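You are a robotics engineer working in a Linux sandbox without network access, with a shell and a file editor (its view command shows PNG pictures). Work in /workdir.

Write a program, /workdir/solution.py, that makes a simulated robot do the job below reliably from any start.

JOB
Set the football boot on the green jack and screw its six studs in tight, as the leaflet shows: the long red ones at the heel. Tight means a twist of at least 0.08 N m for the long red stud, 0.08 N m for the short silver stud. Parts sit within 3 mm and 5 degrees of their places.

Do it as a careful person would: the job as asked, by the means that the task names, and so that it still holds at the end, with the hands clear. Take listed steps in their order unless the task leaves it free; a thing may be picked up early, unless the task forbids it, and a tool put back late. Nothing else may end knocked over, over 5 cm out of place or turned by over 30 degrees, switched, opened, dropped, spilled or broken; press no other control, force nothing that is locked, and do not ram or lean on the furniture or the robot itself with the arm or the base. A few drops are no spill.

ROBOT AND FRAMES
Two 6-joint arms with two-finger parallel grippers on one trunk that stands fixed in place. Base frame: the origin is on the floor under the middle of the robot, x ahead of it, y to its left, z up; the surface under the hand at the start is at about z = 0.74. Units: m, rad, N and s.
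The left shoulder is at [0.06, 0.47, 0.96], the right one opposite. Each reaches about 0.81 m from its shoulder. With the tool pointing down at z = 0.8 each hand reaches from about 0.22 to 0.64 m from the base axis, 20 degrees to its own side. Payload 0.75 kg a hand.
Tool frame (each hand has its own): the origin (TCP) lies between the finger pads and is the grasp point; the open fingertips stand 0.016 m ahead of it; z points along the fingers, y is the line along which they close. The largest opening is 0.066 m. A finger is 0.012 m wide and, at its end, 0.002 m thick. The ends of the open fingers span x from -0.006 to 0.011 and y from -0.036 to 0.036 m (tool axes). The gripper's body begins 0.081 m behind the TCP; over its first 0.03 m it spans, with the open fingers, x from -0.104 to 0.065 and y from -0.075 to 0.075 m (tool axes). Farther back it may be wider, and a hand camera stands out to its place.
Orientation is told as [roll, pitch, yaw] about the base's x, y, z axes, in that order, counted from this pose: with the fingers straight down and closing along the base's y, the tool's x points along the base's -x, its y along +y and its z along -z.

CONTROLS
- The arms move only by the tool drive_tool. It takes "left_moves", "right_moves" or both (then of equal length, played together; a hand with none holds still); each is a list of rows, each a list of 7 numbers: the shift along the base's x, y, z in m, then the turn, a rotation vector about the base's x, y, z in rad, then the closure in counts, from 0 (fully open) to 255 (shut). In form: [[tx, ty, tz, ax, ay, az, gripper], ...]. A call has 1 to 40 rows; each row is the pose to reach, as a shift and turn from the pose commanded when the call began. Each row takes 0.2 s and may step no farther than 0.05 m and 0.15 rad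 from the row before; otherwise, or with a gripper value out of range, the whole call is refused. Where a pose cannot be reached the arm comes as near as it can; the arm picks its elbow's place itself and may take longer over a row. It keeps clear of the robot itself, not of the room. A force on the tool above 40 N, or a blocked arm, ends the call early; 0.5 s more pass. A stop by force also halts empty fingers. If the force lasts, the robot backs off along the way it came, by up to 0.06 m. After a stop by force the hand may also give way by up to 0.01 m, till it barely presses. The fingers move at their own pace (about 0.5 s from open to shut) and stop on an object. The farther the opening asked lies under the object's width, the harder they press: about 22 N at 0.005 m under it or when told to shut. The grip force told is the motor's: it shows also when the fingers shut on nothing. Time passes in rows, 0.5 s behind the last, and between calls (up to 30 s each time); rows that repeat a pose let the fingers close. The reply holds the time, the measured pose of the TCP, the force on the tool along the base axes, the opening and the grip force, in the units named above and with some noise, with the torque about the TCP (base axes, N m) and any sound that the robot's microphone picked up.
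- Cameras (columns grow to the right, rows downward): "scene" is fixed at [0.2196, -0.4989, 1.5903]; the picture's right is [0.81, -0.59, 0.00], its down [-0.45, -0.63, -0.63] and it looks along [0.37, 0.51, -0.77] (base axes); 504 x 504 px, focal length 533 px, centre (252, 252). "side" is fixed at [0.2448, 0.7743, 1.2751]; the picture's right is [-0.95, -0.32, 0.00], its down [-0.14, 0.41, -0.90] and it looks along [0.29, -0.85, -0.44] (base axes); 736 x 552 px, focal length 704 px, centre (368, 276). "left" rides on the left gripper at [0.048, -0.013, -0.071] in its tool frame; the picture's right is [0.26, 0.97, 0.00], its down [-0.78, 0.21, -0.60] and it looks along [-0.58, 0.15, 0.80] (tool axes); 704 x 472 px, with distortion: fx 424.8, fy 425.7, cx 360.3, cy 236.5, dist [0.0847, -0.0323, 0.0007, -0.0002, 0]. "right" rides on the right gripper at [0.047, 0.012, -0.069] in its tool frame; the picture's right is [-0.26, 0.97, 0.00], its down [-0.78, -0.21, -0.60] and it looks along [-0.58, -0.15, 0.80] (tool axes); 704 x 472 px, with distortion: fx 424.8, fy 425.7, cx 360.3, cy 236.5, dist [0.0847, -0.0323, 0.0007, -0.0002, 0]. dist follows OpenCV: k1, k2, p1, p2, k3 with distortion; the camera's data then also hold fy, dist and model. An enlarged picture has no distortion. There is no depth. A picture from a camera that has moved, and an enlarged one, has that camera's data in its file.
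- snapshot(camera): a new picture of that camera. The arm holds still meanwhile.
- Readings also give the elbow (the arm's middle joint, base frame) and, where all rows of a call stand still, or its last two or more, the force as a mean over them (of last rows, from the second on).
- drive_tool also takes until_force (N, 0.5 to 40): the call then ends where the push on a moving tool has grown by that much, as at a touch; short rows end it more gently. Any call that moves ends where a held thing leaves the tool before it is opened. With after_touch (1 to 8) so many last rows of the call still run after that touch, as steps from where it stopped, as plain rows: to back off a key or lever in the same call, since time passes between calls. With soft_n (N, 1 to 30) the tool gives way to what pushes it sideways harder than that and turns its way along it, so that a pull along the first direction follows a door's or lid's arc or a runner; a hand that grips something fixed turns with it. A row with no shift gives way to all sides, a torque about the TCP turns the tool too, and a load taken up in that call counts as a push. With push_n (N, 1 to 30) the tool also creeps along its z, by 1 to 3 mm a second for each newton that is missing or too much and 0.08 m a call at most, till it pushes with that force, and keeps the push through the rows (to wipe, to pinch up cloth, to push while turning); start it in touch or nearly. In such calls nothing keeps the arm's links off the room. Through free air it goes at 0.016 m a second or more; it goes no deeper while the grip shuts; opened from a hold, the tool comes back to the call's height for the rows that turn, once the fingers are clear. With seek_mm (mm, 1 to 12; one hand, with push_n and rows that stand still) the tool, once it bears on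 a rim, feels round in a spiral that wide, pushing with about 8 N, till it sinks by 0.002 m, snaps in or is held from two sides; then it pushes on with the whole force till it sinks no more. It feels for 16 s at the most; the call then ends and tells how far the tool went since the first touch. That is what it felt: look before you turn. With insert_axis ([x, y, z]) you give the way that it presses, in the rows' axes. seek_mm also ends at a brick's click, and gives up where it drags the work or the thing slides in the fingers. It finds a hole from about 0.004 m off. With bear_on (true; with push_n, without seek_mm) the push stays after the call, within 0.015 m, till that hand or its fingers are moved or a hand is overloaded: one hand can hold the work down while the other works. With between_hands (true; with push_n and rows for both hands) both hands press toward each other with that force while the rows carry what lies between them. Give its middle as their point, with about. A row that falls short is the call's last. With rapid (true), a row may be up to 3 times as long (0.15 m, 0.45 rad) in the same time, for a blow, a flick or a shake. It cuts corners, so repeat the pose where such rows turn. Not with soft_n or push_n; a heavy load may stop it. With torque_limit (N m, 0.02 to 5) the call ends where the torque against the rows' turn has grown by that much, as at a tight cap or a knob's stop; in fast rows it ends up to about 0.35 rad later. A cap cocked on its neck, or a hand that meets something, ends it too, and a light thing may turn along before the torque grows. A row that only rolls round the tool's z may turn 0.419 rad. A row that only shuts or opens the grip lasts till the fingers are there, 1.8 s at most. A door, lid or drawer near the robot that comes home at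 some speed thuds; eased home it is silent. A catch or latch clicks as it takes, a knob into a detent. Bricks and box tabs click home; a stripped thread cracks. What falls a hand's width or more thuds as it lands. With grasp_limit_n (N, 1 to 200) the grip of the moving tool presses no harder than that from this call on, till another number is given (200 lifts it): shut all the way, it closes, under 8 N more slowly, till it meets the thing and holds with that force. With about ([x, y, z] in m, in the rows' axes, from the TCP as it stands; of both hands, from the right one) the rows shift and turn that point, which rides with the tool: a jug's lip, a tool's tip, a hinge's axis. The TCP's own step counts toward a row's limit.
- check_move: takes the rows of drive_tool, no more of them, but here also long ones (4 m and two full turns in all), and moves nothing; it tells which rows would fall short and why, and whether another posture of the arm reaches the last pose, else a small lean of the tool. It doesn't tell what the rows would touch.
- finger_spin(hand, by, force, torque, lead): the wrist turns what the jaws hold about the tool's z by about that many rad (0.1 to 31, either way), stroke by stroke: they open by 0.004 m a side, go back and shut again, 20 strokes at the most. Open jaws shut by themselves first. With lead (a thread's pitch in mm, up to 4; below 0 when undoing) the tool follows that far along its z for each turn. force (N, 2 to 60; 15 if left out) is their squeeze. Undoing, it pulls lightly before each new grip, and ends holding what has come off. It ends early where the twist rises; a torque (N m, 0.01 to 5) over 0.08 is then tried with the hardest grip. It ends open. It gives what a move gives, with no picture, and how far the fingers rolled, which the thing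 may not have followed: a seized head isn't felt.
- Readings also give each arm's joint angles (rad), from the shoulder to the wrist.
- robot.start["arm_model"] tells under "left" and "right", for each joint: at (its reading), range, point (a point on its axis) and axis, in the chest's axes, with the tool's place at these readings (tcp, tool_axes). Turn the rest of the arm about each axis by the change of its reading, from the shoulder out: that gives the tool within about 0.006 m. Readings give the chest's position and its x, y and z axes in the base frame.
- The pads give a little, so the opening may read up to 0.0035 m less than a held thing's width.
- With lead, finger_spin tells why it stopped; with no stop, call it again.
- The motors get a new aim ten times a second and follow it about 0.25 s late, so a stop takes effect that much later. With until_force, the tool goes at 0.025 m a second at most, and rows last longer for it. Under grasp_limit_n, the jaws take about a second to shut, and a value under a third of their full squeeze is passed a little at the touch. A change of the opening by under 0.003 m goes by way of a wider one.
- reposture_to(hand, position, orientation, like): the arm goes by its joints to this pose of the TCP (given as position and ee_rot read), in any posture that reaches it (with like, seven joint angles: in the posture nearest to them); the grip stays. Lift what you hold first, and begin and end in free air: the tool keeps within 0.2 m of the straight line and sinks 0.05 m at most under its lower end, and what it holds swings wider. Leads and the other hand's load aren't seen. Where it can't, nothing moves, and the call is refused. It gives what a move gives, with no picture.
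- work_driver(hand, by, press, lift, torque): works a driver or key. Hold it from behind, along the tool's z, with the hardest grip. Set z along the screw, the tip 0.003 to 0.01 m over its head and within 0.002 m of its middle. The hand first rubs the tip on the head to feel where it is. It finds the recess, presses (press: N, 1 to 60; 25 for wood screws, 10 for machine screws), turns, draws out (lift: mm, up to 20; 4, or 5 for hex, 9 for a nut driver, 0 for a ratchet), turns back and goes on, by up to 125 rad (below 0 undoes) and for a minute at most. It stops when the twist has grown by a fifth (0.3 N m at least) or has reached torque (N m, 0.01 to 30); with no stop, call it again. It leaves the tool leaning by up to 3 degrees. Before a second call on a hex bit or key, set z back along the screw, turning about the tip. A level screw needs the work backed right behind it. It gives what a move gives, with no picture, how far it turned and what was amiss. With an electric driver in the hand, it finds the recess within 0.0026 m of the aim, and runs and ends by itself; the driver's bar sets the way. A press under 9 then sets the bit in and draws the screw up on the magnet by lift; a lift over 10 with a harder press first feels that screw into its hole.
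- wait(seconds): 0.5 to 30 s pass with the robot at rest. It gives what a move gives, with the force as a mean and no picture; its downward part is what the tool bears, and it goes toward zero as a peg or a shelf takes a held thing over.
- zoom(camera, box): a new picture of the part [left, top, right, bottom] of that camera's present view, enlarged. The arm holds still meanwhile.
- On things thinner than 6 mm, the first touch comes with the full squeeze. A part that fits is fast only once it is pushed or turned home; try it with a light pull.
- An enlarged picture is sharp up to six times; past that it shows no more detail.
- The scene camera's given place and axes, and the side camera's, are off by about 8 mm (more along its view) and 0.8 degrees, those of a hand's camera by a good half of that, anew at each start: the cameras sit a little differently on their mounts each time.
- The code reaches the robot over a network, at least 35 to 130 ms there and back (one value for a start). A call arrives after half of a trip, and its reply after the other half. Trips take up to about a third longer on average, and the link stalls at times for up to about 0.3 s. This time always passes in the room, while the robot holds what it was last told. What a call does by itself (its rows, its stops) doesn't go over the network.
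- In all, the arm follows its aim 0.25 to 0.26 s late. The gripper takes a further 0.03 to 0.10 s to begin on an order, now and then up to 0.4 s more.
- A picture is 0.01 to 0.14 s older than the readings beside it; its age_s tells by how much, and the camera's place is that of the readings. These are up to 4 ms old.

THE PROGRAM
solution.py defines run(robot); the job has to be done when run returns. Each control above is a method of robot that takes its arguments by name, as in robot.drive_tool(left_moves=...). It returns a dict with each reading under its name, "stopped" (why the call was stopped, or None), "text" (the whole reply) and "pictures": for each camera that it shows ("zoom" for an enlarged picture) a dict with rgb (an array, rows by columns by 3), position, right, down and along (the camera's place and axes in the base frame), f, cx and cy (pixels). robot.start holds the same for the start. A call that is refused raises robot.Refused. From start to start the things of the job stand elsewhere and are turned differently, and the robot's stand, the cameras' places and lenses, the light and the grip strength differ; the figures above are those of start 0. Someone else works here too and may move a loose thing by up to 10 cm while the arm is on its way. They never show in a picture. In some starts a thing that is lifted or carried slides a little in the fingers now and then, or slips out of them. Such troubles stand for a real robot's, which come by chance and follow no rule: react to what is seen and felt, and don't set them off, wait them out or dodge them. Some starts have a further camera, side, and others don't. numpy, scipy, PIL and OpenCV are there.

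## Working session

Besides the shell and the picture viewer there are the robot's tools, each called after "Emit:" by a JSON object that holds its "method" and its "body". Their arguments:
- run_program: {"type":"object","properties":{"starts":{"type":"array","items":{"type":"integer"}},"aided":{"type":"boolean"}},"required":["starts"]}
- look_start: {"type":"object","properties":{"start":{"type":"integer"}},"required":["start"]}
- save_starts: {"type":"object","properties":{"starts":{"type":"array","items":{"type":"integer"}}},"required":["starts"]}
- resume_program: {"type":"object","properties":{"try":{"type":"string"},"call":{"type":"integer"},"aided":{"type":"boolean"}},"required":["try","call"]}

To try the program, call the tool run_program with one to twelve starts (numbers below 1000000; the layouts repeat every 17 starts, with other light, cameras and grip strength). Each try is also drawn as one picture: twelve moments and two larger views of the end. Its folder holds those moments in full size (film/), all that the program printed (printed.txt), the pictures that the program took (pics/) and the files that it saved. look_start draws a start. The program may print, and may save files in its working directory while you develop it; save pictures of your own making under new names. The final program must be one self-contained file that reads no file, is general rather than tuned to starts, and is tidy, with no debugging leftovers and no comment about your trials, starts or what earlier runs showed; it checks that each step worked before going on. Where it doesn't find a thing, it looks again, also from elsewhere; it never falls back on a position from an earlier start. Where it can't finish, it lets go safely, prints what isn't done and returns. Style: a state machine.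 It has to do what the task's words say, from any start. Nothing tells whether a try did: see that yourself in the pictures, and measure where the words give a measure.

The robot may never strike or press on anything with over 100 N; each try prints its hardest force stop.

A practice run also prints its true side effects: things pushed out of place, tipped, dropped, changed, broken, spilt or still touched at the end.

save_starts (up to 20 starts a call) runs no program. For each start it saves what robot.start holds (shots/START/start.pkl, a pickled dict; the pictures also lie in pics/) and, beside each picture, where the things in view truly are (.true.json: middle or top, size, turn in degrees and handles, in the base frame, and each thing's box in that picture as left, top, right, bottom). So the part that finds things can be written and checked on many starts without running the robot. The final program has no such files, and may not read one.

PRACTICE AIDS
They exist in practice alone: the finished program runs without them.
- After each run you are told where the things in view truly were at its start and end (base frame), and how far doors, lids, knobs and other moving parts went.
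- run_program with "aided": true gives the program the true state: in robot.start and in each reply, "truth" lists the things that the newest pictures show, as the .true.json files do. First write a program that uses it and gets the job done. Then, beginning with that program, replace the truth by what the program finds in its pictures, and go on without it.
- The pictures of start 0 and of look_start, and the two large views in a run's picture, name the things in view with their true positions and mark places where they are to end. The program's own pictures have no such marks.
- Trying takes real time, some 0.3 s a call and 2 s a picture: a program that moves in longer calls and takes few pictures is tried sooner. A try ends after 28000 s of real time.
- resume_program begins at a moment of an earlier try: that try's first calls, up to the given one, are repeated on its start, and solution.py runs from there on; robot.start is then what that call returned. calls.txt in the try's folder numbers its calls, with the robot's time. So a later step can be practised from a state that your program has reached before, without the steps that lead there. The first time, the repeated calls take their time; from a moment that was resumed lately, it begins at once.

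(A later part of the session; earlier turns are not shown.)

```bash
cd /workdir && cat src/e_job.py
```

```text
# ---------------------------------------------------------------- the job

class Job:
    """The state machine. A state is a method that returns the next one; after a setback comes the remedy."""

    PATIENCE = 10

    def __init__(self, robot):
        self.link = Link(robot)
        self.left, self.right = Arm(self.link, 'left'), Arm(self.link, 'right')
        self.bench = Bench([self.left, self.right])
        self.remedy, self.setbacks = self.look_round, 0
        self.views = []
        # The boot: whether it is on the jack, the tool's pose on it, and how it hangs over the pin.
        self.on_jack, self.roll = False, 0.0
        self.grasp = self.way_out = self.pitch = self.hole = None
        # The studs: the steps to come, how high they stand in the sockets, and which are tight.
        self.steps, self.heights, self.tight = [], {}, set()
        # The present step: its hand, ends and attitude, the stud's pose in the hand, and the stroke's progress.
        self.arm = self.source = self.target = self.seat = self.heading = self.lean = None
        self.in_hand = self.stroke = self.turned = None

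    def run(self, state):
        while state:
            checkpoint(self, state)  # dbg
            try:
                state = state()
            except Setback as setback:
                note('SETBACK', setback); tb(); ts()  # dbg
                print(f'{state.__name__}: {setback}')
                self.setbacks += 1
                state = self.remedy if self.setbacks < self.PATIENCE else self.give_up

    # ------------------------------------------------------------ getting about

    def parking_place(self, arm):
        return pose([0.3, 0.36 * arm.outward, TABLE + 0.29], leaning(0, 0))

    def park(self, arm):
        if np.linalg.norm(arm.miss(self.parking_place(arm))) > 0.03:
            arm.swing(self.parking_place(arm))
        if arm.adrift:
            arm.reposture(self.parking_place(arm))

    def withdraw(self, arm):
        """Takes a hand up off the work, clear of the boot on the jack, and parks it."""
        tool = arm.tool()
        rise = TABLE + SOLE_ON_JACK + 0.06 - carry(tool, TIP)[2]
        if rise > 0:
            arm.line(pose(rise * Z + 0.2 * rise * unit(arm.shoulder - tool[:3, 3])) @ tool, 0.05)
        self.park(arm)

    def sweep(self, arm, ahead):
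        """Pictures of an arm's half of the table."""
        views = []
        for heading in (0, -45, 15):
            arm.swing(pose([ahead, 0.23 * arm.outward, TABLE + 0.3], leaning(heading * DEG * arm.outward, 0)))
            views.append(arm.snapshot())
        return views

    def search(self, name, arm):
        """Takes in the rough pose of a part; after each setback it is sought from other places."""
        arm.opening = OPEN
        guess = self.bench.spot(name, self.views or self.sweep(arm, (0.34, 0.4, 0.28)[self.setbacks % 3]))
        if guess is None:
            raise Setback(f'the {name} is not seen')
        self.bench.put(name, guess, height=0.002)

    def look_round(self):
        """Sweeps both cameras over the table, which also shows how they sit on the hands."""
        self.views = []
        for arm in self.bench.arms:
            arm.reposture(pose([0.32, 0.26 * arm.outward, TABLE + 0.3], leaning(0, 0)))
        for arm in self.bench.arms:
            views = self.sweep(arm, (0.32, 0.37, 0.27)[self.setbacks % 3])
            if not self.bench.see_fingers(views):
                raise Setback(f'the {arm.side} camera does not show its fingers')
            self.views += views
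        return self.find_jack

    def find_jack(self):
        bench = self.bench
        self.search('jack', self.right)
        for arm in (self.right, self.left):
            self.park(bench.other(arm))
            seen = [bench.see_jack(bench.look(arm, carry(bench.where('jack'), BOLTS * [1.4, 1.15, 1]), *view))
                    for view in ((0, 0, 0.33), (20 * DEG * arm.outward, 10 * DEG, 0.33))]
            if not any(seen):
                raise Setback(f'the {arm.side} camera does not make out the jack')
        return self.find_boot

    # ------------------------------------------------------------ the boot

    def seated(self):
        return self.bench.where('jack') @ pose(SOLE_ON_JACK * Z)

    def roll_of(self, boot):
        return to_vector(inverse(self.seated()) @ boot)[3:] @ ROLL_AXIS

    def over_jack(self):
        return np.linalg.norm((self.left.tool() - self.seated())[:2, 3]) < 0.12

    def find_boot(self):
        bench, self.remedy = self.bench, self.recover_boot
        self.search('boot', self.left)
        self.views, seen = [], []
        for aside, lean, distance in ((0, 0, 0.3), (25, 20, 0.24), (-20, 5, 0.22), (-35, 35, 0.22)):
            view = bench.look(self.left, carry(bench.where('boot'), SOCKETS), aside * DEG, lean * DEG, distance)
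            seen.append(bench.see_boot(view) or bench.see_tilted_boot(view))
        if not (seen[-1] or sum(seen) > 1):
            raise Setback("the boot's sockets are not made out")
        if tilt_of(bench.where('boot')) > 50 * DEG:
            self.remedy = self.give_up
            raise Setback('the boot lies on its side')
        return self.reach_for_boot

    def boot_grasp(self):
        """The tool's pose where the boot balances, leaning sideways only as far as the reach asks."""
        for sideways in np.arange(8, 22, 2) * DEG:
            axes = turn(sideways * Y)
            grasp = tool_at(BALANCE_EDGE + axes @ (MM * np.array([30.7, 0, -7])), axes @ leaning(90 * DEG, LEAN))
            soles = self.bench.where('boot'), pose(0.02 * Z) @ self.seated()
            if max(self.left.stretch(sole @ grasp) for sole in soles) < EASY_REACH - 0.02:
                break
        return grasp, axes[:, 2]

    def reach_for_boot(self):
        """Comes down over the waist, where the boot is narrowest, and checks that it is still there."""
        arm, bench, self.remedy = self.left, self.bench, self.recover_boot
        boot = bench.where('boot')
        self.grasp, self.way_out = self.boot_grasp()
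        at_waist = pose(-14 * MM * Y) @ self.grasp
        for move, height, sockets in ((arm.swing, 0.08, 3), (arm.line, 0.05, 2)):
            move(bench.where('boot') @ pose(height * self.way_out) @ at_waist)
            seen = bench.see_boot(arm.snapshot(), sockets, 20 * MM)
            if not seen or apart(bench.where('boot'), boot, SOCKETS) > 6 * MM:
                raise Setback('the boot is no longer where it was')
        arm.line(bench.where('boot') @ at_waist, 0.04)
        arm.line(bench.where('boot') @ self.grasp, 0.02)
        arm.settle(bench.where('boot') @ self.grasp, MM, 1.5 * MM, 5)
        if np.linalg.norm(arm.miss(bench.where('boot') @ self.grasp)) > 4 * MM:
            raise Setback('the fingers do not get down beside the boot')
        arm.grip(0)
        if not arm.holds(BOOT_GAPS):
            raise Setback('the fingers are not round the boot')
        self.grasp = inverse(bench.where('boot')) @ arm.tool()
        return self.watch_boot if self.over_jack() else self.lift_boot

    def lift_boot(self):
        """Lifts the boot. If it is too far out for the shoulder's strength, its heel is first drawn nearer."""
        arm, boot = self.left, self.bench.where('boot')
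        for angle in np.arange(0, 15, 2) * DEG:
            start = boot @ about(TOE_REST, angle * Z) @ self.grasp
            if arm.strain(arm.plan([start])[0], BOOT_WEIGHT) < SHOULDER_LIFTS - 0.2 * self.setbacks:
                break
        if angle:
            arm.line(start, 0.02, free=False)
            st(arm, 'swivelled %.0f' % (angle / DEG)); tb()  # dbg
        start, arm.load = arm.tool(), BOOT_WEIGHT
        arm.line(pose(0.03 * Z) @ start, 0.02)
        if (arm.tool() - start)[2, 3] < 0.015:
            arm.line(start, 0.02, free=False)
            arm.grip(OPEN)
            raise Setback('the boot does not come up')
        arm.line(pose((SOLE_ON_BOARD + 0.095 - boot[2, 3]) * Z) @ start, 0.06)
        return self.carry_boot

    def carry_boot(self):
        arm, seated = self.left, self.seated()
        arm.swing(pose(0.055 * Z + 0.015 * unit(arm.shoulder - seated[:3, 3])) @ seated @ self.grasp, 0.35)
        return self.watch_boot

    def held_boot(self):
        """The held boot's pose in the jack's frame, as the right camera sees it."""
        boot = self.bench.boot_near(self.right.snapshot(), self.left.tool() @ inverse(self.grasp))
        if boot is None:
            raise Setback('the boot is not seen in the hand')
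        self.grasp = inverse(boot) @ self.left.tool()
        self.left.point = carry(inverse(self.grasp), LAST_HOLE)
        boot = inverse(self.bench.where('jack')) @ boot
        self.hole = carry(boot, LAST_HOLE) - PIN_TOP
        note('boot in jack', to_vector(boot) * 1000, 'hole-pin', self.hole * 1000, 'tip in boot', carry(self.grasp, TIP) * 1000)  # dbg
        return boot

    def hole_over_pin(self, height):
        """The tool's pose that has the last's hole so high over the pin."""
        for roll in np.arange(4) * DEG:
            boot = tool_at(PIN_TOP + PIN_AIM + height * Z, turn(self.pitch * X) @ turn(roll * Y), LAST_HOLE)
            goal = self.bench.where('jack') @ boot @ self.grasp
            if self.left.stretch(goal) < EASY_REACH - 0.006:
                break
        return goal

    def watch_boot(self):
        """Puts the right camera over the jack, and brings the boot down near the pin."""
        arm, bench = self.left, self.bench
        points = np.vstack([carry(pose(0.055 * Z) @ self.seated(), SOCKETS), carry(self.seated(), SOCKETS),
                            carry(bench.where('jack'), BOLTS)])
        bench.see_jack(bench.look(self.right, points, 0, 0, 0.33, TABLE + 0.27))
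        self.pitch = np.clip(np.arcsin(self.held_boot()[2, 1]), -2 * DEG, 5 * DEG)
        arm.load = BOOT_WEIGHT
        if self.hole[2] > 20 * MM:
            arm.line(self.hole_over_pin(12 * MM), 0.02)
            self.held_boot()
        # Out here the shoulder could not lift the boot again, so it keeps still.
        arm.usable[1] = 0
        return self.align_boot

    def align_boot(self):
        """Brings the last's hole over the pin."""
        arm = self.left
        if self.hole[2] < 0:
            arm.settle(pose((6 * MM - self.hole[2]) * Z) @ arm.tool(), 3 * MM, 3 * MM, 3)
        for _ in range(3):
            arm.settle(self.hole_over_pin(6 * MM), 0.8 * MM, 3 * MM, 4)
            self.held_boot()
            if np.linalg.norm((self.hole - PIN_AIM)[:2]) < 1.3 * MM:
                break
        return self.feel_for_pin

    def tremble(self, shift, rows):
        """Shifts the held boot with a tremor, which keeps it from sticking on the pin."""
        arm = self.left
        step, _ = next(arm.steps(pose(shift) @ arm.tool()))
        row = np.arange(1, rows + 1)[:, None]
        arm.follow(arm.joints() + row / rows * step + np.sin(row * np.pi / 3) * [0, 0, 0, 0, 0, 0.008], free=False)
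        self.held_boot()

    def feel_for_pin(self):
        """Lowers the boot, and steers it off the pin's round top until the pin is in."""
        for _ in range(4):
            self.tremble(self.bench.where('jack')[:3, :3] @ (-8 * MM * Z - self.hole), 24)
            if np.linalg.norm(self.hole[:2]) > 4 * MM:
                break
            if self.hole[2] < -4.5 * MM:
                return self.lower_boot
        raise Setback('the pin does not enter the last')

    def lower_boot(self):
        arm = self.left
        arm.usable[1] = 1
        for _ in range(4):
            left_to_go = (arm.tool() - self.seated() @ self.grasp)[2, 3]
            if left_to_go < 2.5 * MM:
                break
            self.tremble(-(left_to_go + 3 * MM) * Z, 18)
        arm.load, arm.point = 0, TIP
        boot = arm.tool() @ inverse(self.grasp)
        arm.line(rolled(boot, -self.roll_of(boot)) @ self.grasp, 0.02, free=False)
        arm.grip(OPEN)
        arm.line(pose(self.seated()[:3, :3] @ (0.05 * self.way_out - 0.01 * Y)) @ arm.tool(), 0.03)
        return self.check_boot

    def check_boot(self):
        """Looks at the boot on the jack with both cameras, which also fits both arms to its sockets."""
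        bench, seen = self.bench, 0
        bench.put('boot', self.seated(), tilt=0.05)
        for arm in bench.arms:
            self.park(bench.other(arm))
            arm.opening = OPEN
            for wish in ((0, 10 * DEG, 0.26), (0, 35 * DEG, 0.2)):
                view = bench.look(arm, carry(self.seated(), SOCKETS), *wish, TABLE + 0.21)
                seen += bench.see_boot(view)
                bench.see_jack(view)
        note('seated', seen, to_vector(inverse(self.seated()) @ bench.where('boot')) * 1000, 'jack', to_vector(bench.where('jack')) * 1000); tb()  # dbg
        if seen < 2:
            raise Setback('the boot is not seen on the jack')
        self.roll = self.roll_of(bench.where('boot'))
        level = rolled(bench.where('boot'), -self.roll)
        if apart(level, self.seated(), [LAST_HOLE, TOE_REST]) > 3 * MM:
            self.park(self.right)
            self.remedy = self.reach_for_boot
            raise Setback('the boot does not sit right on the jack')
        if abs(self.roll) > LEVEL / 2:
            self.park(self.right)
            bench.put('boot', level)
            self.remedy = self.level_boot
            raise Setback('the boot leans on the jack')
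        self.on_jack, self.setbacks = True, 0
        return self.plan_studs

    def recover_boot(self):
        """Goes on from wherever the boot is now: in the hand, on the jack or on its board."""
        arm, self.views = self.left, []
        if arm.holds(BOOT_GAPS):
            if self.over_jack():
                return self.watch_boot
            self.put_down(arm)
        arm.usable[1], arm.load, arm.point = 1, 0, TIP
        at_jack = self.over_jack()
        arm.grip(OPEN)
        self.park(self.right)
        self.withdraw(arm)
        return self.check_boot if at_jack else self.find_boot

    # ------------------------------------------------------------ fetching a stud

    def socket(self):
        return self.bench.where('boot') @ pose(SOCKETS[self.target])

    def start_heading(self, arm, socket):
        return arm.bearing(carry(self.bench.where('boot'), SOCKETS[socket])) + STROKE / 2

    def least_lean(self, arm, socket, heading):
        """How far a hand has to lean to reach a socket with ease."""
        place = carry(self.bench.where('boot'), SOCKETS[socket] + 5 * MM * Z)
        return next((lean for lean in np.arange(LEAN, FULL_LEAN, 2 * DEG)
                     if arm.stretch(tool_at(place, leaning(heading, lean), TIP_NEAR)) < EASY_REACH - 0.006), FULL_LEAN)

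    def plan_studs(self):
        """Lists the steps as a hand, a source and a socket; from a socket to itself means screwing in.

        Only the right hand reaches the block, and only the left one can turn the heel's studs. So these go by way
        of a socket that both reach. If that is in the forefoot, they wait loose in the heel until their turn.
< truncated lines 315-380 >
            if stock[seat] == self.source and 0 < aside < 100 * DEG:
                goal = tool_at(place, leaning(heading, self.lean), TIP_NEAR)
                joints = arm.solve(goal)
                if joints is not None and arm.stretch(goal) < EASY_REACH:
                    sight = np.linspace(place, carry(goal, arm.mount()[:3, 3]), 3)[1:, None]
                    room = np.linalg.norm(sight - tops, axis=-1).min()
                    merit = min(room / 0.04, 1) + min(joints[4] / 0.5, 1) - 0.2 * abs(aside - 50 * DEG)
                    options.append((merit, seat, heading))
        if not options:
            raise Setback(f'no {self.source} stud is within reach')
        note('grasp', np.array(max(options)))  # dbg
        return max(options)[1:]

    def reach_for_stud(self):
        """Comes down round a stud in the block, checking on the way that it is still there."""
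        arm, bench = self.right, self.bench
        self.seat, heading = self.stud_grasp()

        def over(height):
            place = carry(bench.where('block'), SEATS[self.seat] + height * Z)
            return tool_at(place, leaning(heading, self.lean), TIP_NEAR)

        arm.opening, arm.point = CLEAR_OF_STUD, TIP_NEAR
        arm.swing(over(0.18))
        arm.line(pose(-14 * MM * turn(heading * Z)[:, 0]) @ over(26 * MM))
        for height in (12 * MM, 2.5 * MM):
            close_up = arm.close_up(carry(over(5 * MM), TIP_NEAR))
            if not bench.see_detail(close_up, 'block', pose(SEATS[self.seat]), stud_edges):
                raise Setback('the stud is no longer where it was')
            arm.home_in(over(height), 1.2 * MM, 1.5 * MM)
        self.take_stud(carry(bench.where('block'), SEATS[self.seat]))
        arm.line(over(0.18))
        return self.carry_stud

    def take_stud(self, place):
        """Shuts the fingers on the stud that stands here and draws it out of its hole."""
        arm = self.arm
        arm.grip(0)
        if not arm.holds(STUD_GAPS):
            raise Setback('the fingers are not on the flats of a stud')
        tool = arm.tool()
        self.in_hand = inverse(tool) @ pose(place, turn(heading_of(tool[:3, 1]) * Z))
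        self.in_hand[1, 3] = 0
        self.heights.pop(self.source, None)
        self.face(self.steps[0][2])
        arm.line(pose(15 * MM * Z) @ tool, 0.012)

    def stud_over(self, height):
        """The tool's pose that has the held stud upright, with its tip so high over the socket."""
        self.arm.point = carry(self.in_hand, STUD_TIP)
        stud = tool_at(self.socket()[:3, 3] + height * Z, turn((self.heading + np.pi / 2) * Z), STUD_TIP)
        return stud @ inverse(self.in_hand)

    def carry_stud(self):
        """Brings the stud over its socket, and the other hand to where it sees both from the side."""
        arm, watcher = self.arm, self.bench.other(self.arm)
        arm.swing(self.stud_over(0.04))
        across = (85, 70, 100)[self.setbacks % 3] * DEG * arm.outward
        goal = self.bench.watchpoint(watcher, self.socket()[:3, 3], self.heading + across, self.stud_over(5 * MM))
        watcher.opening = OPEN
        watcher.swing(pose(0.03 * Z - 0.05 * goal[:3, 2]) @ goal)
        watcher.line(goal)
        arm.line(self.stud_over(13 * MM), 0.03)
        arm.home_in(self.stud_over(7 * MM), 2 * MM, 2 * MM)
        return self.set_stud

    def watch_stud(self):
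        """Where the held stud's tip is from the socket, as both cameras see it."""
        socket, tool = self.socket(), self.arm.tool()
        close_ups = [arm.close_up(socket[:3, 3] + 7 * MM * Z) for arm in self.bench.arms]
        stud = stud_at_socket(close_ups, socket, tool @ self.in_hand)
        overlay(close_ups, socket, stud)  # dbg
        if stud is None:
            raise Setback('the stud is not seen over its socket')
        self.in_hand = inverse(tool) @ stud
        note('tip', (carry(stud, STUD_TIP) - socket[:3, 3]) * 1000, 'tilt', stud[:2, 2] / DEG, 'in hand', (carry(self.in_hand, STUD_TIP) - TIP_NEAR) * 1000)  # dbg
        return carry(stud, STUD_TIP) - socket[:3, 3]

    def set_stud(self):
        """Lowers the stud until both cameras show its tip in the socket."""
        arm = self.arm
        self.watch_stud()
        for _ in range(8):
            arm.home_in(self.stud_over(3 * MM), 0.8 * MM, 1.2 * MM, 4)
            arm.arrive(self.stud_over(-2.5 * MM), 8 * MM)
            tip = self.watch_stud()
            if np.linalg.norm(tip[:2]) < 0.8 * MM and tip[2] < -0.45 * MM:
                self.withdraw(self.bench.other(arm))
                return self.start_thread if self.steps[1] == (arm, self.target, self.target) else self.leave_stud
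        raise Setback('the stud does not go into its socket')

    def let_stud_stand(self, turned):
        self.arm.grip(ROUND_STUD)
        self.bench.stock.pop(self.seat, None)
        self.arm.point, self.in_hand, self.turned = TIP_NEAR, None, turned
        self.heights[self.target] = THREAD_LENGTH - PITCH * turned / (2 * np.pi)
        self.step_done()

    def leave_stud(self):
        """Leaves the stud standing loose in its socket."""
        self.let_stud_stand(0)
        self.withdraw(self.arm)
        return self.begin_step

    def come_round_stud(self):
        """Brings the open fingers down round the stud that stands in the socket."""
        arm = self.arm
        self.turned = self.lengthwise()
        arm.opening, arm.point = CLEAR_OF_STUD, TIP_NEAR
        arm.swing(pose(0.05 * Z) @ self.round_stud(self.turned))
        arm.line(pose(20 * MM * Z) @ self.round_stud(self.turned), 0.04)
        for height in (10 * MM, 0):
            self.bench.see_detail(arm.close_up(self.socket()[:3, 3] + 7 * MM * Z), 'boot',
                                  pose(SOCKETS[self.target]), boss_edges)
            arm.home_in(pose(height * Z) @ self.round_stud(self.turned), 0.8 * MM, 1.5 * MM)
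        self.stud_height()
        return self.screw_stud if self.target == self.steps[0][2] else self.pass_stud_on

    def pass_stud_on(self):
        self.take_stud(self.socket()[:3, 3] + self.heights[self.target] * Z)
        self.arm.line(pose(0.02 * Z) @ self.arm.tool())
        return self.carry_stud

    # ------------------------------------------------------------ screwing a stud in

    def start_thread(self):
        """Gives the stud its first stroke before the fingers let go of it."""
        start, place = self.stud_over(-1.5 * MM), self.socket()[:3, 3]
        self.arm.glide([about(place, -share * self.stroke * Z) @ start for share in (0, *eased(12))])
        self.let_stud_stand(self.stroke)
        self.stud_height()
        return self.screw_stud

    def round_stud(self, turned):
        """The tool's pose with the fingers at the stud's flats, so far into a stroke."""
        place = self.socket()[:3, 3] + (2.8 * MM + 0.7 * max(self.heights[self.target], 0)) * Z
        return tool_at(place, leaning(self.heading - turned, self.lean), TIP_NEAR)

    def lengthwise(self):
        """The end of the stroke at which the fingers point more along the boot."""
        along = heading_of(self.socket()[:3, 1])
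        return min((0, self.stroke), key=lambda turned: abs(wrapped(self.heading - turned - along, np.pi)))

    def turn_to(self, turned):
        shares = eased(int(abs(turned - self.turned) / self.stroke * 6) + 3)
        self.arm.glide([self.round_stud(self.turned + share * (turned - self.turned)) for share in (0, *shares)])
        self.turned = turned

    def new_grip(self):
        """Opens the fingers, swings back to the start of the stroke and shuts them there; gives their gap."""
        arm = self.arm
        if self.turned:
            if not arm.opening:
                arm.grip(ROUND_STUD)
            self.turn_to(0)
            arm.allow_for(0.35 * arm.miss(self.round_stud(0)))
        miss = arm.miss(self.round_stud(0))
        if np.linalg.norm(miss[:2]) > 1.6 * MM or abs(miss[2]) > 2 * MM:
            arm.home_in(self.round_stud(0), 1.2 * MM, 1.5 * MM)
        gap = arm.grip(0)
        note('grip %.2f' % (self.heights[self.target] * 1000), miss * 1000, 'gap %.1f' % (gap * 1000))  # dbg
        if gap < STUD_GAPS[0]:
            raise Setback('the fingers are not on the flats of a stud')
        return gap

    def stud_height(self):
        """How far the stud's hexagon stands over its socket, seen between the open fingers."""
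        socket = self.socket()
        close_up = self.arm.close_up(socket[:3, 3] + 5 * MM * Z)
        stud = stud_in_socket(close_up, socket, self.heights[self.target])
        overlay([close_up], socket, stud)  # dbg
        if stud is None:
            raise Setback('the stud is not seen in its socket')
        note('height', (stud - socket)[:3, 3] * 1000, 'expected %.2f' % (self.heights[self.target] * 1000), 'off', close_up.offset / 12.4)  # dbg
        self.heights[self.target] = (stud - socket)[2, 3]
        return self.heights[self.target]

    def screw_stud(self):
        """Makes whole strokes until the stud is nearly down. What a short one lacks, the next grip makes up."""
        height = self.heights[self.target]
        strokes = min(int(np.ceil((height - 0.5 * MM) / (PITCH / 6))), 10)
        if strokes < 3:
            return self.tighten_stud
        for _ in range(strokes):
            self.new_grip()
            self.turn_to(self.stroke)
            self.heights[self.target] -= PITCH / 6
        self.arm.grip(ROUND_STUD)
        if self.stud_height() > height - 0.3 * strokes * PITCH / 6:
            raise Setback('the stud does not go down')
        return self.screw_stud

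    def tighten_stud(self):
        """Turns on in small steps until the stud stands and its hexagon prises the fingers apart.

        That takes their squeeze times the width of a flat, about 0.2 N m.
        """
        arm = self.arm
        for _ in range(12):
            gap = self.new_grip()
            for turned in self.stroke * np.arange(1, 5) / 4:
                self.turn_to(turned)
                note('step', arm.gap() * 1000, arm.read('moment'), arm.read('grasp_force'))  # dbg
                if arm.gap() > gap + 0.5 * MM:
                    arm.grip(CLEAR_OF_STUD)
                    self.heights[self.target] = 0
                    return self.check_stud
                gap = min(gap, arm.gap())
        raise Setback('the stud does not get tight')

    def check_stud(self):
        """Tightening rolls the boot; a light pinch on the stud brings it back. Then the stud must show down."""
        arm = self.arm
        self.turn_to(self.lengthwise())
        arm.home_in(self.round_stud(self.turned), 0.6 * MM, 2 * MM, 4)
        arm.grip(0, 6)
        arm.grip(CLEAR_OF_STUD)
        if abs(self.stud_height()) > 0.6 * MM:
            raise Setback('the stud does not show down on its socket')
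        tb(); ts()  # dbg
        self.tight.add(self.target)
        self.step_done()
        self.withdraw(arm)
        return self.inspect_boot

    # ------------------------------------------------------------ keeping the work in order

    def free_arm(self):
        return self.right if self.left.holds(STUD_GAPS) else self.left

    def inspect_boot(self):
        """Sees whether the boot still stands level on the jack."""
        arm, boot = self.free_arm(), self.bench.where('boot')
        arm.opening = OPEN
        view = self.bench.look(arm, carry(boot, SOCKETS), -35 * DEG * arm.outward, 20 * DEG, 0.2, TABLE + 0.22)
        roll = boot_roll(CloseUp(view), boot, self.heights)
        if roll is None:
            raise Setback('the boot is not made out on the jack')
        self.roll = roll
        if abs(roll) > LEVEL:
            self.remedy = self.level_boot
            raise Setback('the boot has rolled on the jack')
        self.park(arm)
        return self.begin_step if self.in_hand is None else self.carry_stud

    def level_boot(self):
        """Takes the boss of a socket between the fingers and guides it back to its place."""
        arm, boot = self.free_arm(), self.bench.where('boot')
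        self.remedy = self.recover_stud if self.on_jack else self.recover_boot
        for socket, aside in ((NEAR_HEEL, 45 * DEG), (NEAR_HEEL, 20 * DEG), (NEAR_BALL, 20 * DEG)):
            place = carry(boot, SOCKETS[socket] - 3.5 * MM * Z)
            heading = arm.bearing(place) - aside * arm.outward
            lean = self.least_lean(arm, socket, heading)
            if lean < FULL_LEAN:
                break
        level = tool_at(place + turn(heading * Z) @ (1.5 * MM * X), leaning(heading, lean), TIP_NEAR)
        start = rolled(boot, self.roll) @ inverse(boot) @ level
        arm.opening, arm.point = CLEAR_OF_STUD, TIP_NEAR
        arm.swing(pose(0.05 * Z) @ start)
        arm.line(pose(0.02 * Z) @ start, 0.04)
        for height in (10 * MM, 0):
            arm.home_in(pose(height * Z) @ start, 1.5 * MM, MM, 4)
        arm.grip(2 * BOSS_RADIUS + 1.5 * MM)
        arm.glide(between(start, level, 0.01, TIP_NEAR))
        arm.grip(0, 6)
        note('levelled', arm.miss(level) * 1000, arm.gap())  # dbg
        arm.grip(CLEAR_OF_STUD)
        self.withdraw(arm)
        return self.inspect_boot if self.on_jack else self.check_boot

    def recover_stud(self):
        """Goes on from wherever the stud is now: in the hand, in its socket or in the block."""
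        arm = self.arm
        self.withdraw(self.bench.other(arm))
        if self.in_hand is None or not arm.holds(STUD_GAPS):
            self.in_hand = None
            arm.grip(CLEAR_OF_STUD)
        self.withdraw(arm)
        return self.inspect_boot

    # ------------------------------------------------------------ ending

    def put_down(self, arm):
        """Lowers what a hand holds until it rests on something."""
        start, arm.load = arm.tool(), 0
        for depth in np.arange(0.01, carry(start, TIP)[2] - TABLE - 0.005, 0.01):
            goal = pose(-depth * Z) @ start
            arm.line(goal, 0.04, free=False)
            if arm.miss(goal)[2] < -0.012:
                break

    def give_up(self):
        for arm in self.bench.arms:
            with suppress(Setback):
                if self.in_hand is not None and arm.holds(STUD_GAPS):
                    self.withdraw(arm)
                    self.put_down(arm)
                elif arm.holds(BOOT_GAPS):
                    self.put_down(arm)
            with suppress(Setback):
                arm.grip(OPEN)
                self.withdraw(arm)
        return self.finish

    def finish(self):
        undone = ['the boot is not set level on the jack'] * (not self.on_jack or bool(abs(self.roll) > LEVEL))
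        undone += [f'no tight stud at the {name}' for k, name in enumerate(SOCKET_NAMES) if k not in self.tight]
        print(f'Not done: {"; ".join(undone)}.' if undone else 'Done: the boot is on the jack, with six tight studs.')


def run(robot):
    job = Job(robot)
    job.run(job.look_round)
```

```bash
cd /workdir && sed -n 308,385p src/e_job.py
```

```text
                     if arm.stretch(tool_at(place, leaning(heading, lean), TIP_NEAR)) < EASY_REACH - 0.006), FULL_LEAN)

    def plan_studs(self):
        """Lists the steps as a hand, a source and a socket; from a socket to itself means screwing in.

        Only the right hand reaches the block, and only the left one can turn the heel's studs. So these go by way
        of a socket that both reach. If that is in the forefoot, they wait loose in the heel until their turn.
        """
        left, right = self.left, self.right

        def fit(*sockets):
            return [step for socket in sockets for step in ((right, 'silver', socket), (right, socket, socket))]

        if self.least_lean(right, NEAR_HEEL, self.start_heading(left, NEAR_HEEL) + STROKE) < FULL_LEAN:
            self.steps = [*fit(FAR_BALL, NEAR_BALL, FAR_TOE, NEAR_TOE),
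                          (right, 'red', NEAR_HEEL), (left, NEAR_HEEL, FAR_HEEL), (left, FAR_HEEL, FAR_HEEL),
                          (right, 'red', NEAR_HEEL), (left, NEAR_HEEL, NEAR_HEEL)]
        else:
            self.steps = [*fit(FAR_BALL, FAR_TOE, NEAR_TOE),
                          (right, 'red', NEAR_BALL), (left, NEAR_BALL, FAR_HEEL),
                          (right, 'red', NEAR_BALL), (left, NEAR_BALL, NEAR_HEEL),
                          *fit(NEAR_BALL), (left, NEAR_HEEL, NEAR_HEEL), (left, FAR_HEEL, FAR_HEEL)]
        return self.begin_step

    def begin_step(self):
        if not self.steps:
            return self.finish
        self.arm, self.source, self.target = self.steps[0]
        self.remedy = self.recover_stud
        if self.source in self.heights:
            self.face(self.source)
            return self.come_round_stud
        self.face(self.target)
        return self.find_block

    def face(self, socket):
        """Makes a socket the target. A red stud is set there with its flats as the left hand wants them."""
        arm = self.arm
        self.target, self.heading, self.stroke = socket, self.start_heading(arm, socket), STROKE
        if self.source == 'red':
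            self.heading = self.start_heading(self.left, socket) + STROKE
        elif arm is self.right and self.least_lean(arm, socket, self.heading) > 55 * DEG:
            self.heading, self.stroke = self.heading - (STROKE - SHORT_STROKE) / 2, SHORT_STROKE
        if self.in_hand is None:
            self.lean = self.least_lean(arm, socket, self.heading)
        note('face', arm.side, self.source, socket, 'heading %.0f lean %.0f stroke %.0f' % (self.heading / DEG, self.lean / DEG, self.stroke / DEG))  # dbg

    def step_done(self):
        self.steps, self.setbacks = self.steps[1:], 0

    def look_at_block(self, *wish):
        seats = carry(self.bench.where('block'), SEATS[list(self.bench.stock), None] + ring(15 * MM, 6 * MM, 4))
        return self.bench.see_block(self.bench.look(self.right, seats.reshape(-1, 3), *wish, TABLE + 0.2))

    def find_block(self):
        """Looks for the block where it was last, then farther round; drawing a stud may have shifted it."""
        bench, self.right.opening = self.bench, OPEN
        if 'block' in bench.parts:
            bench.put('block', bench.where('block'), height=0.001)
            if self.look_at_block(30 * DEG, 10 * DEG, 0.25):
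                return self.reach_for_stud
        self.search('block', self.right)
        if not any([self.look_at_block(0, 0, 0.27), self.look_at_block(45 * DEG, 20 * DEG, 0.22)]):
            raise Setback('the studs are not made out in their block')
        return self.reach_for_stud

    def stud_grasp(self):
        """The seat and the heading at which the right hand has the most room to take a stud."""
        arm, stock, block, options = self.right, self.bench.stock, self.bench.where('block'), []
        tops = carry(block, [SEATS[seat] + STUD_HEIGHT[colour] * Z for seat, colour in stock.items()])
        for seat, sixth in product(stock, range(6)):
            place, heading = carry(block, SEATS[seat]), heading_of(block[:3, 1]) + sixth * STROKE
            aside = wrapped(heading - arm.bearing(place))
            if stock[seat] == self.source and 0 < aside < 100 * DEG:
                goal = tool_at(place, leaning(heading, self.lean), TIP_NEAR)
                joints = arm.solve(goal)
                if joints is not None and arm.stretch(goal) < EASY_REACH:
                    sight = np.linspace(place, carry(goal, arm.mount()[:3, 3]), 3)[1:, None]
```

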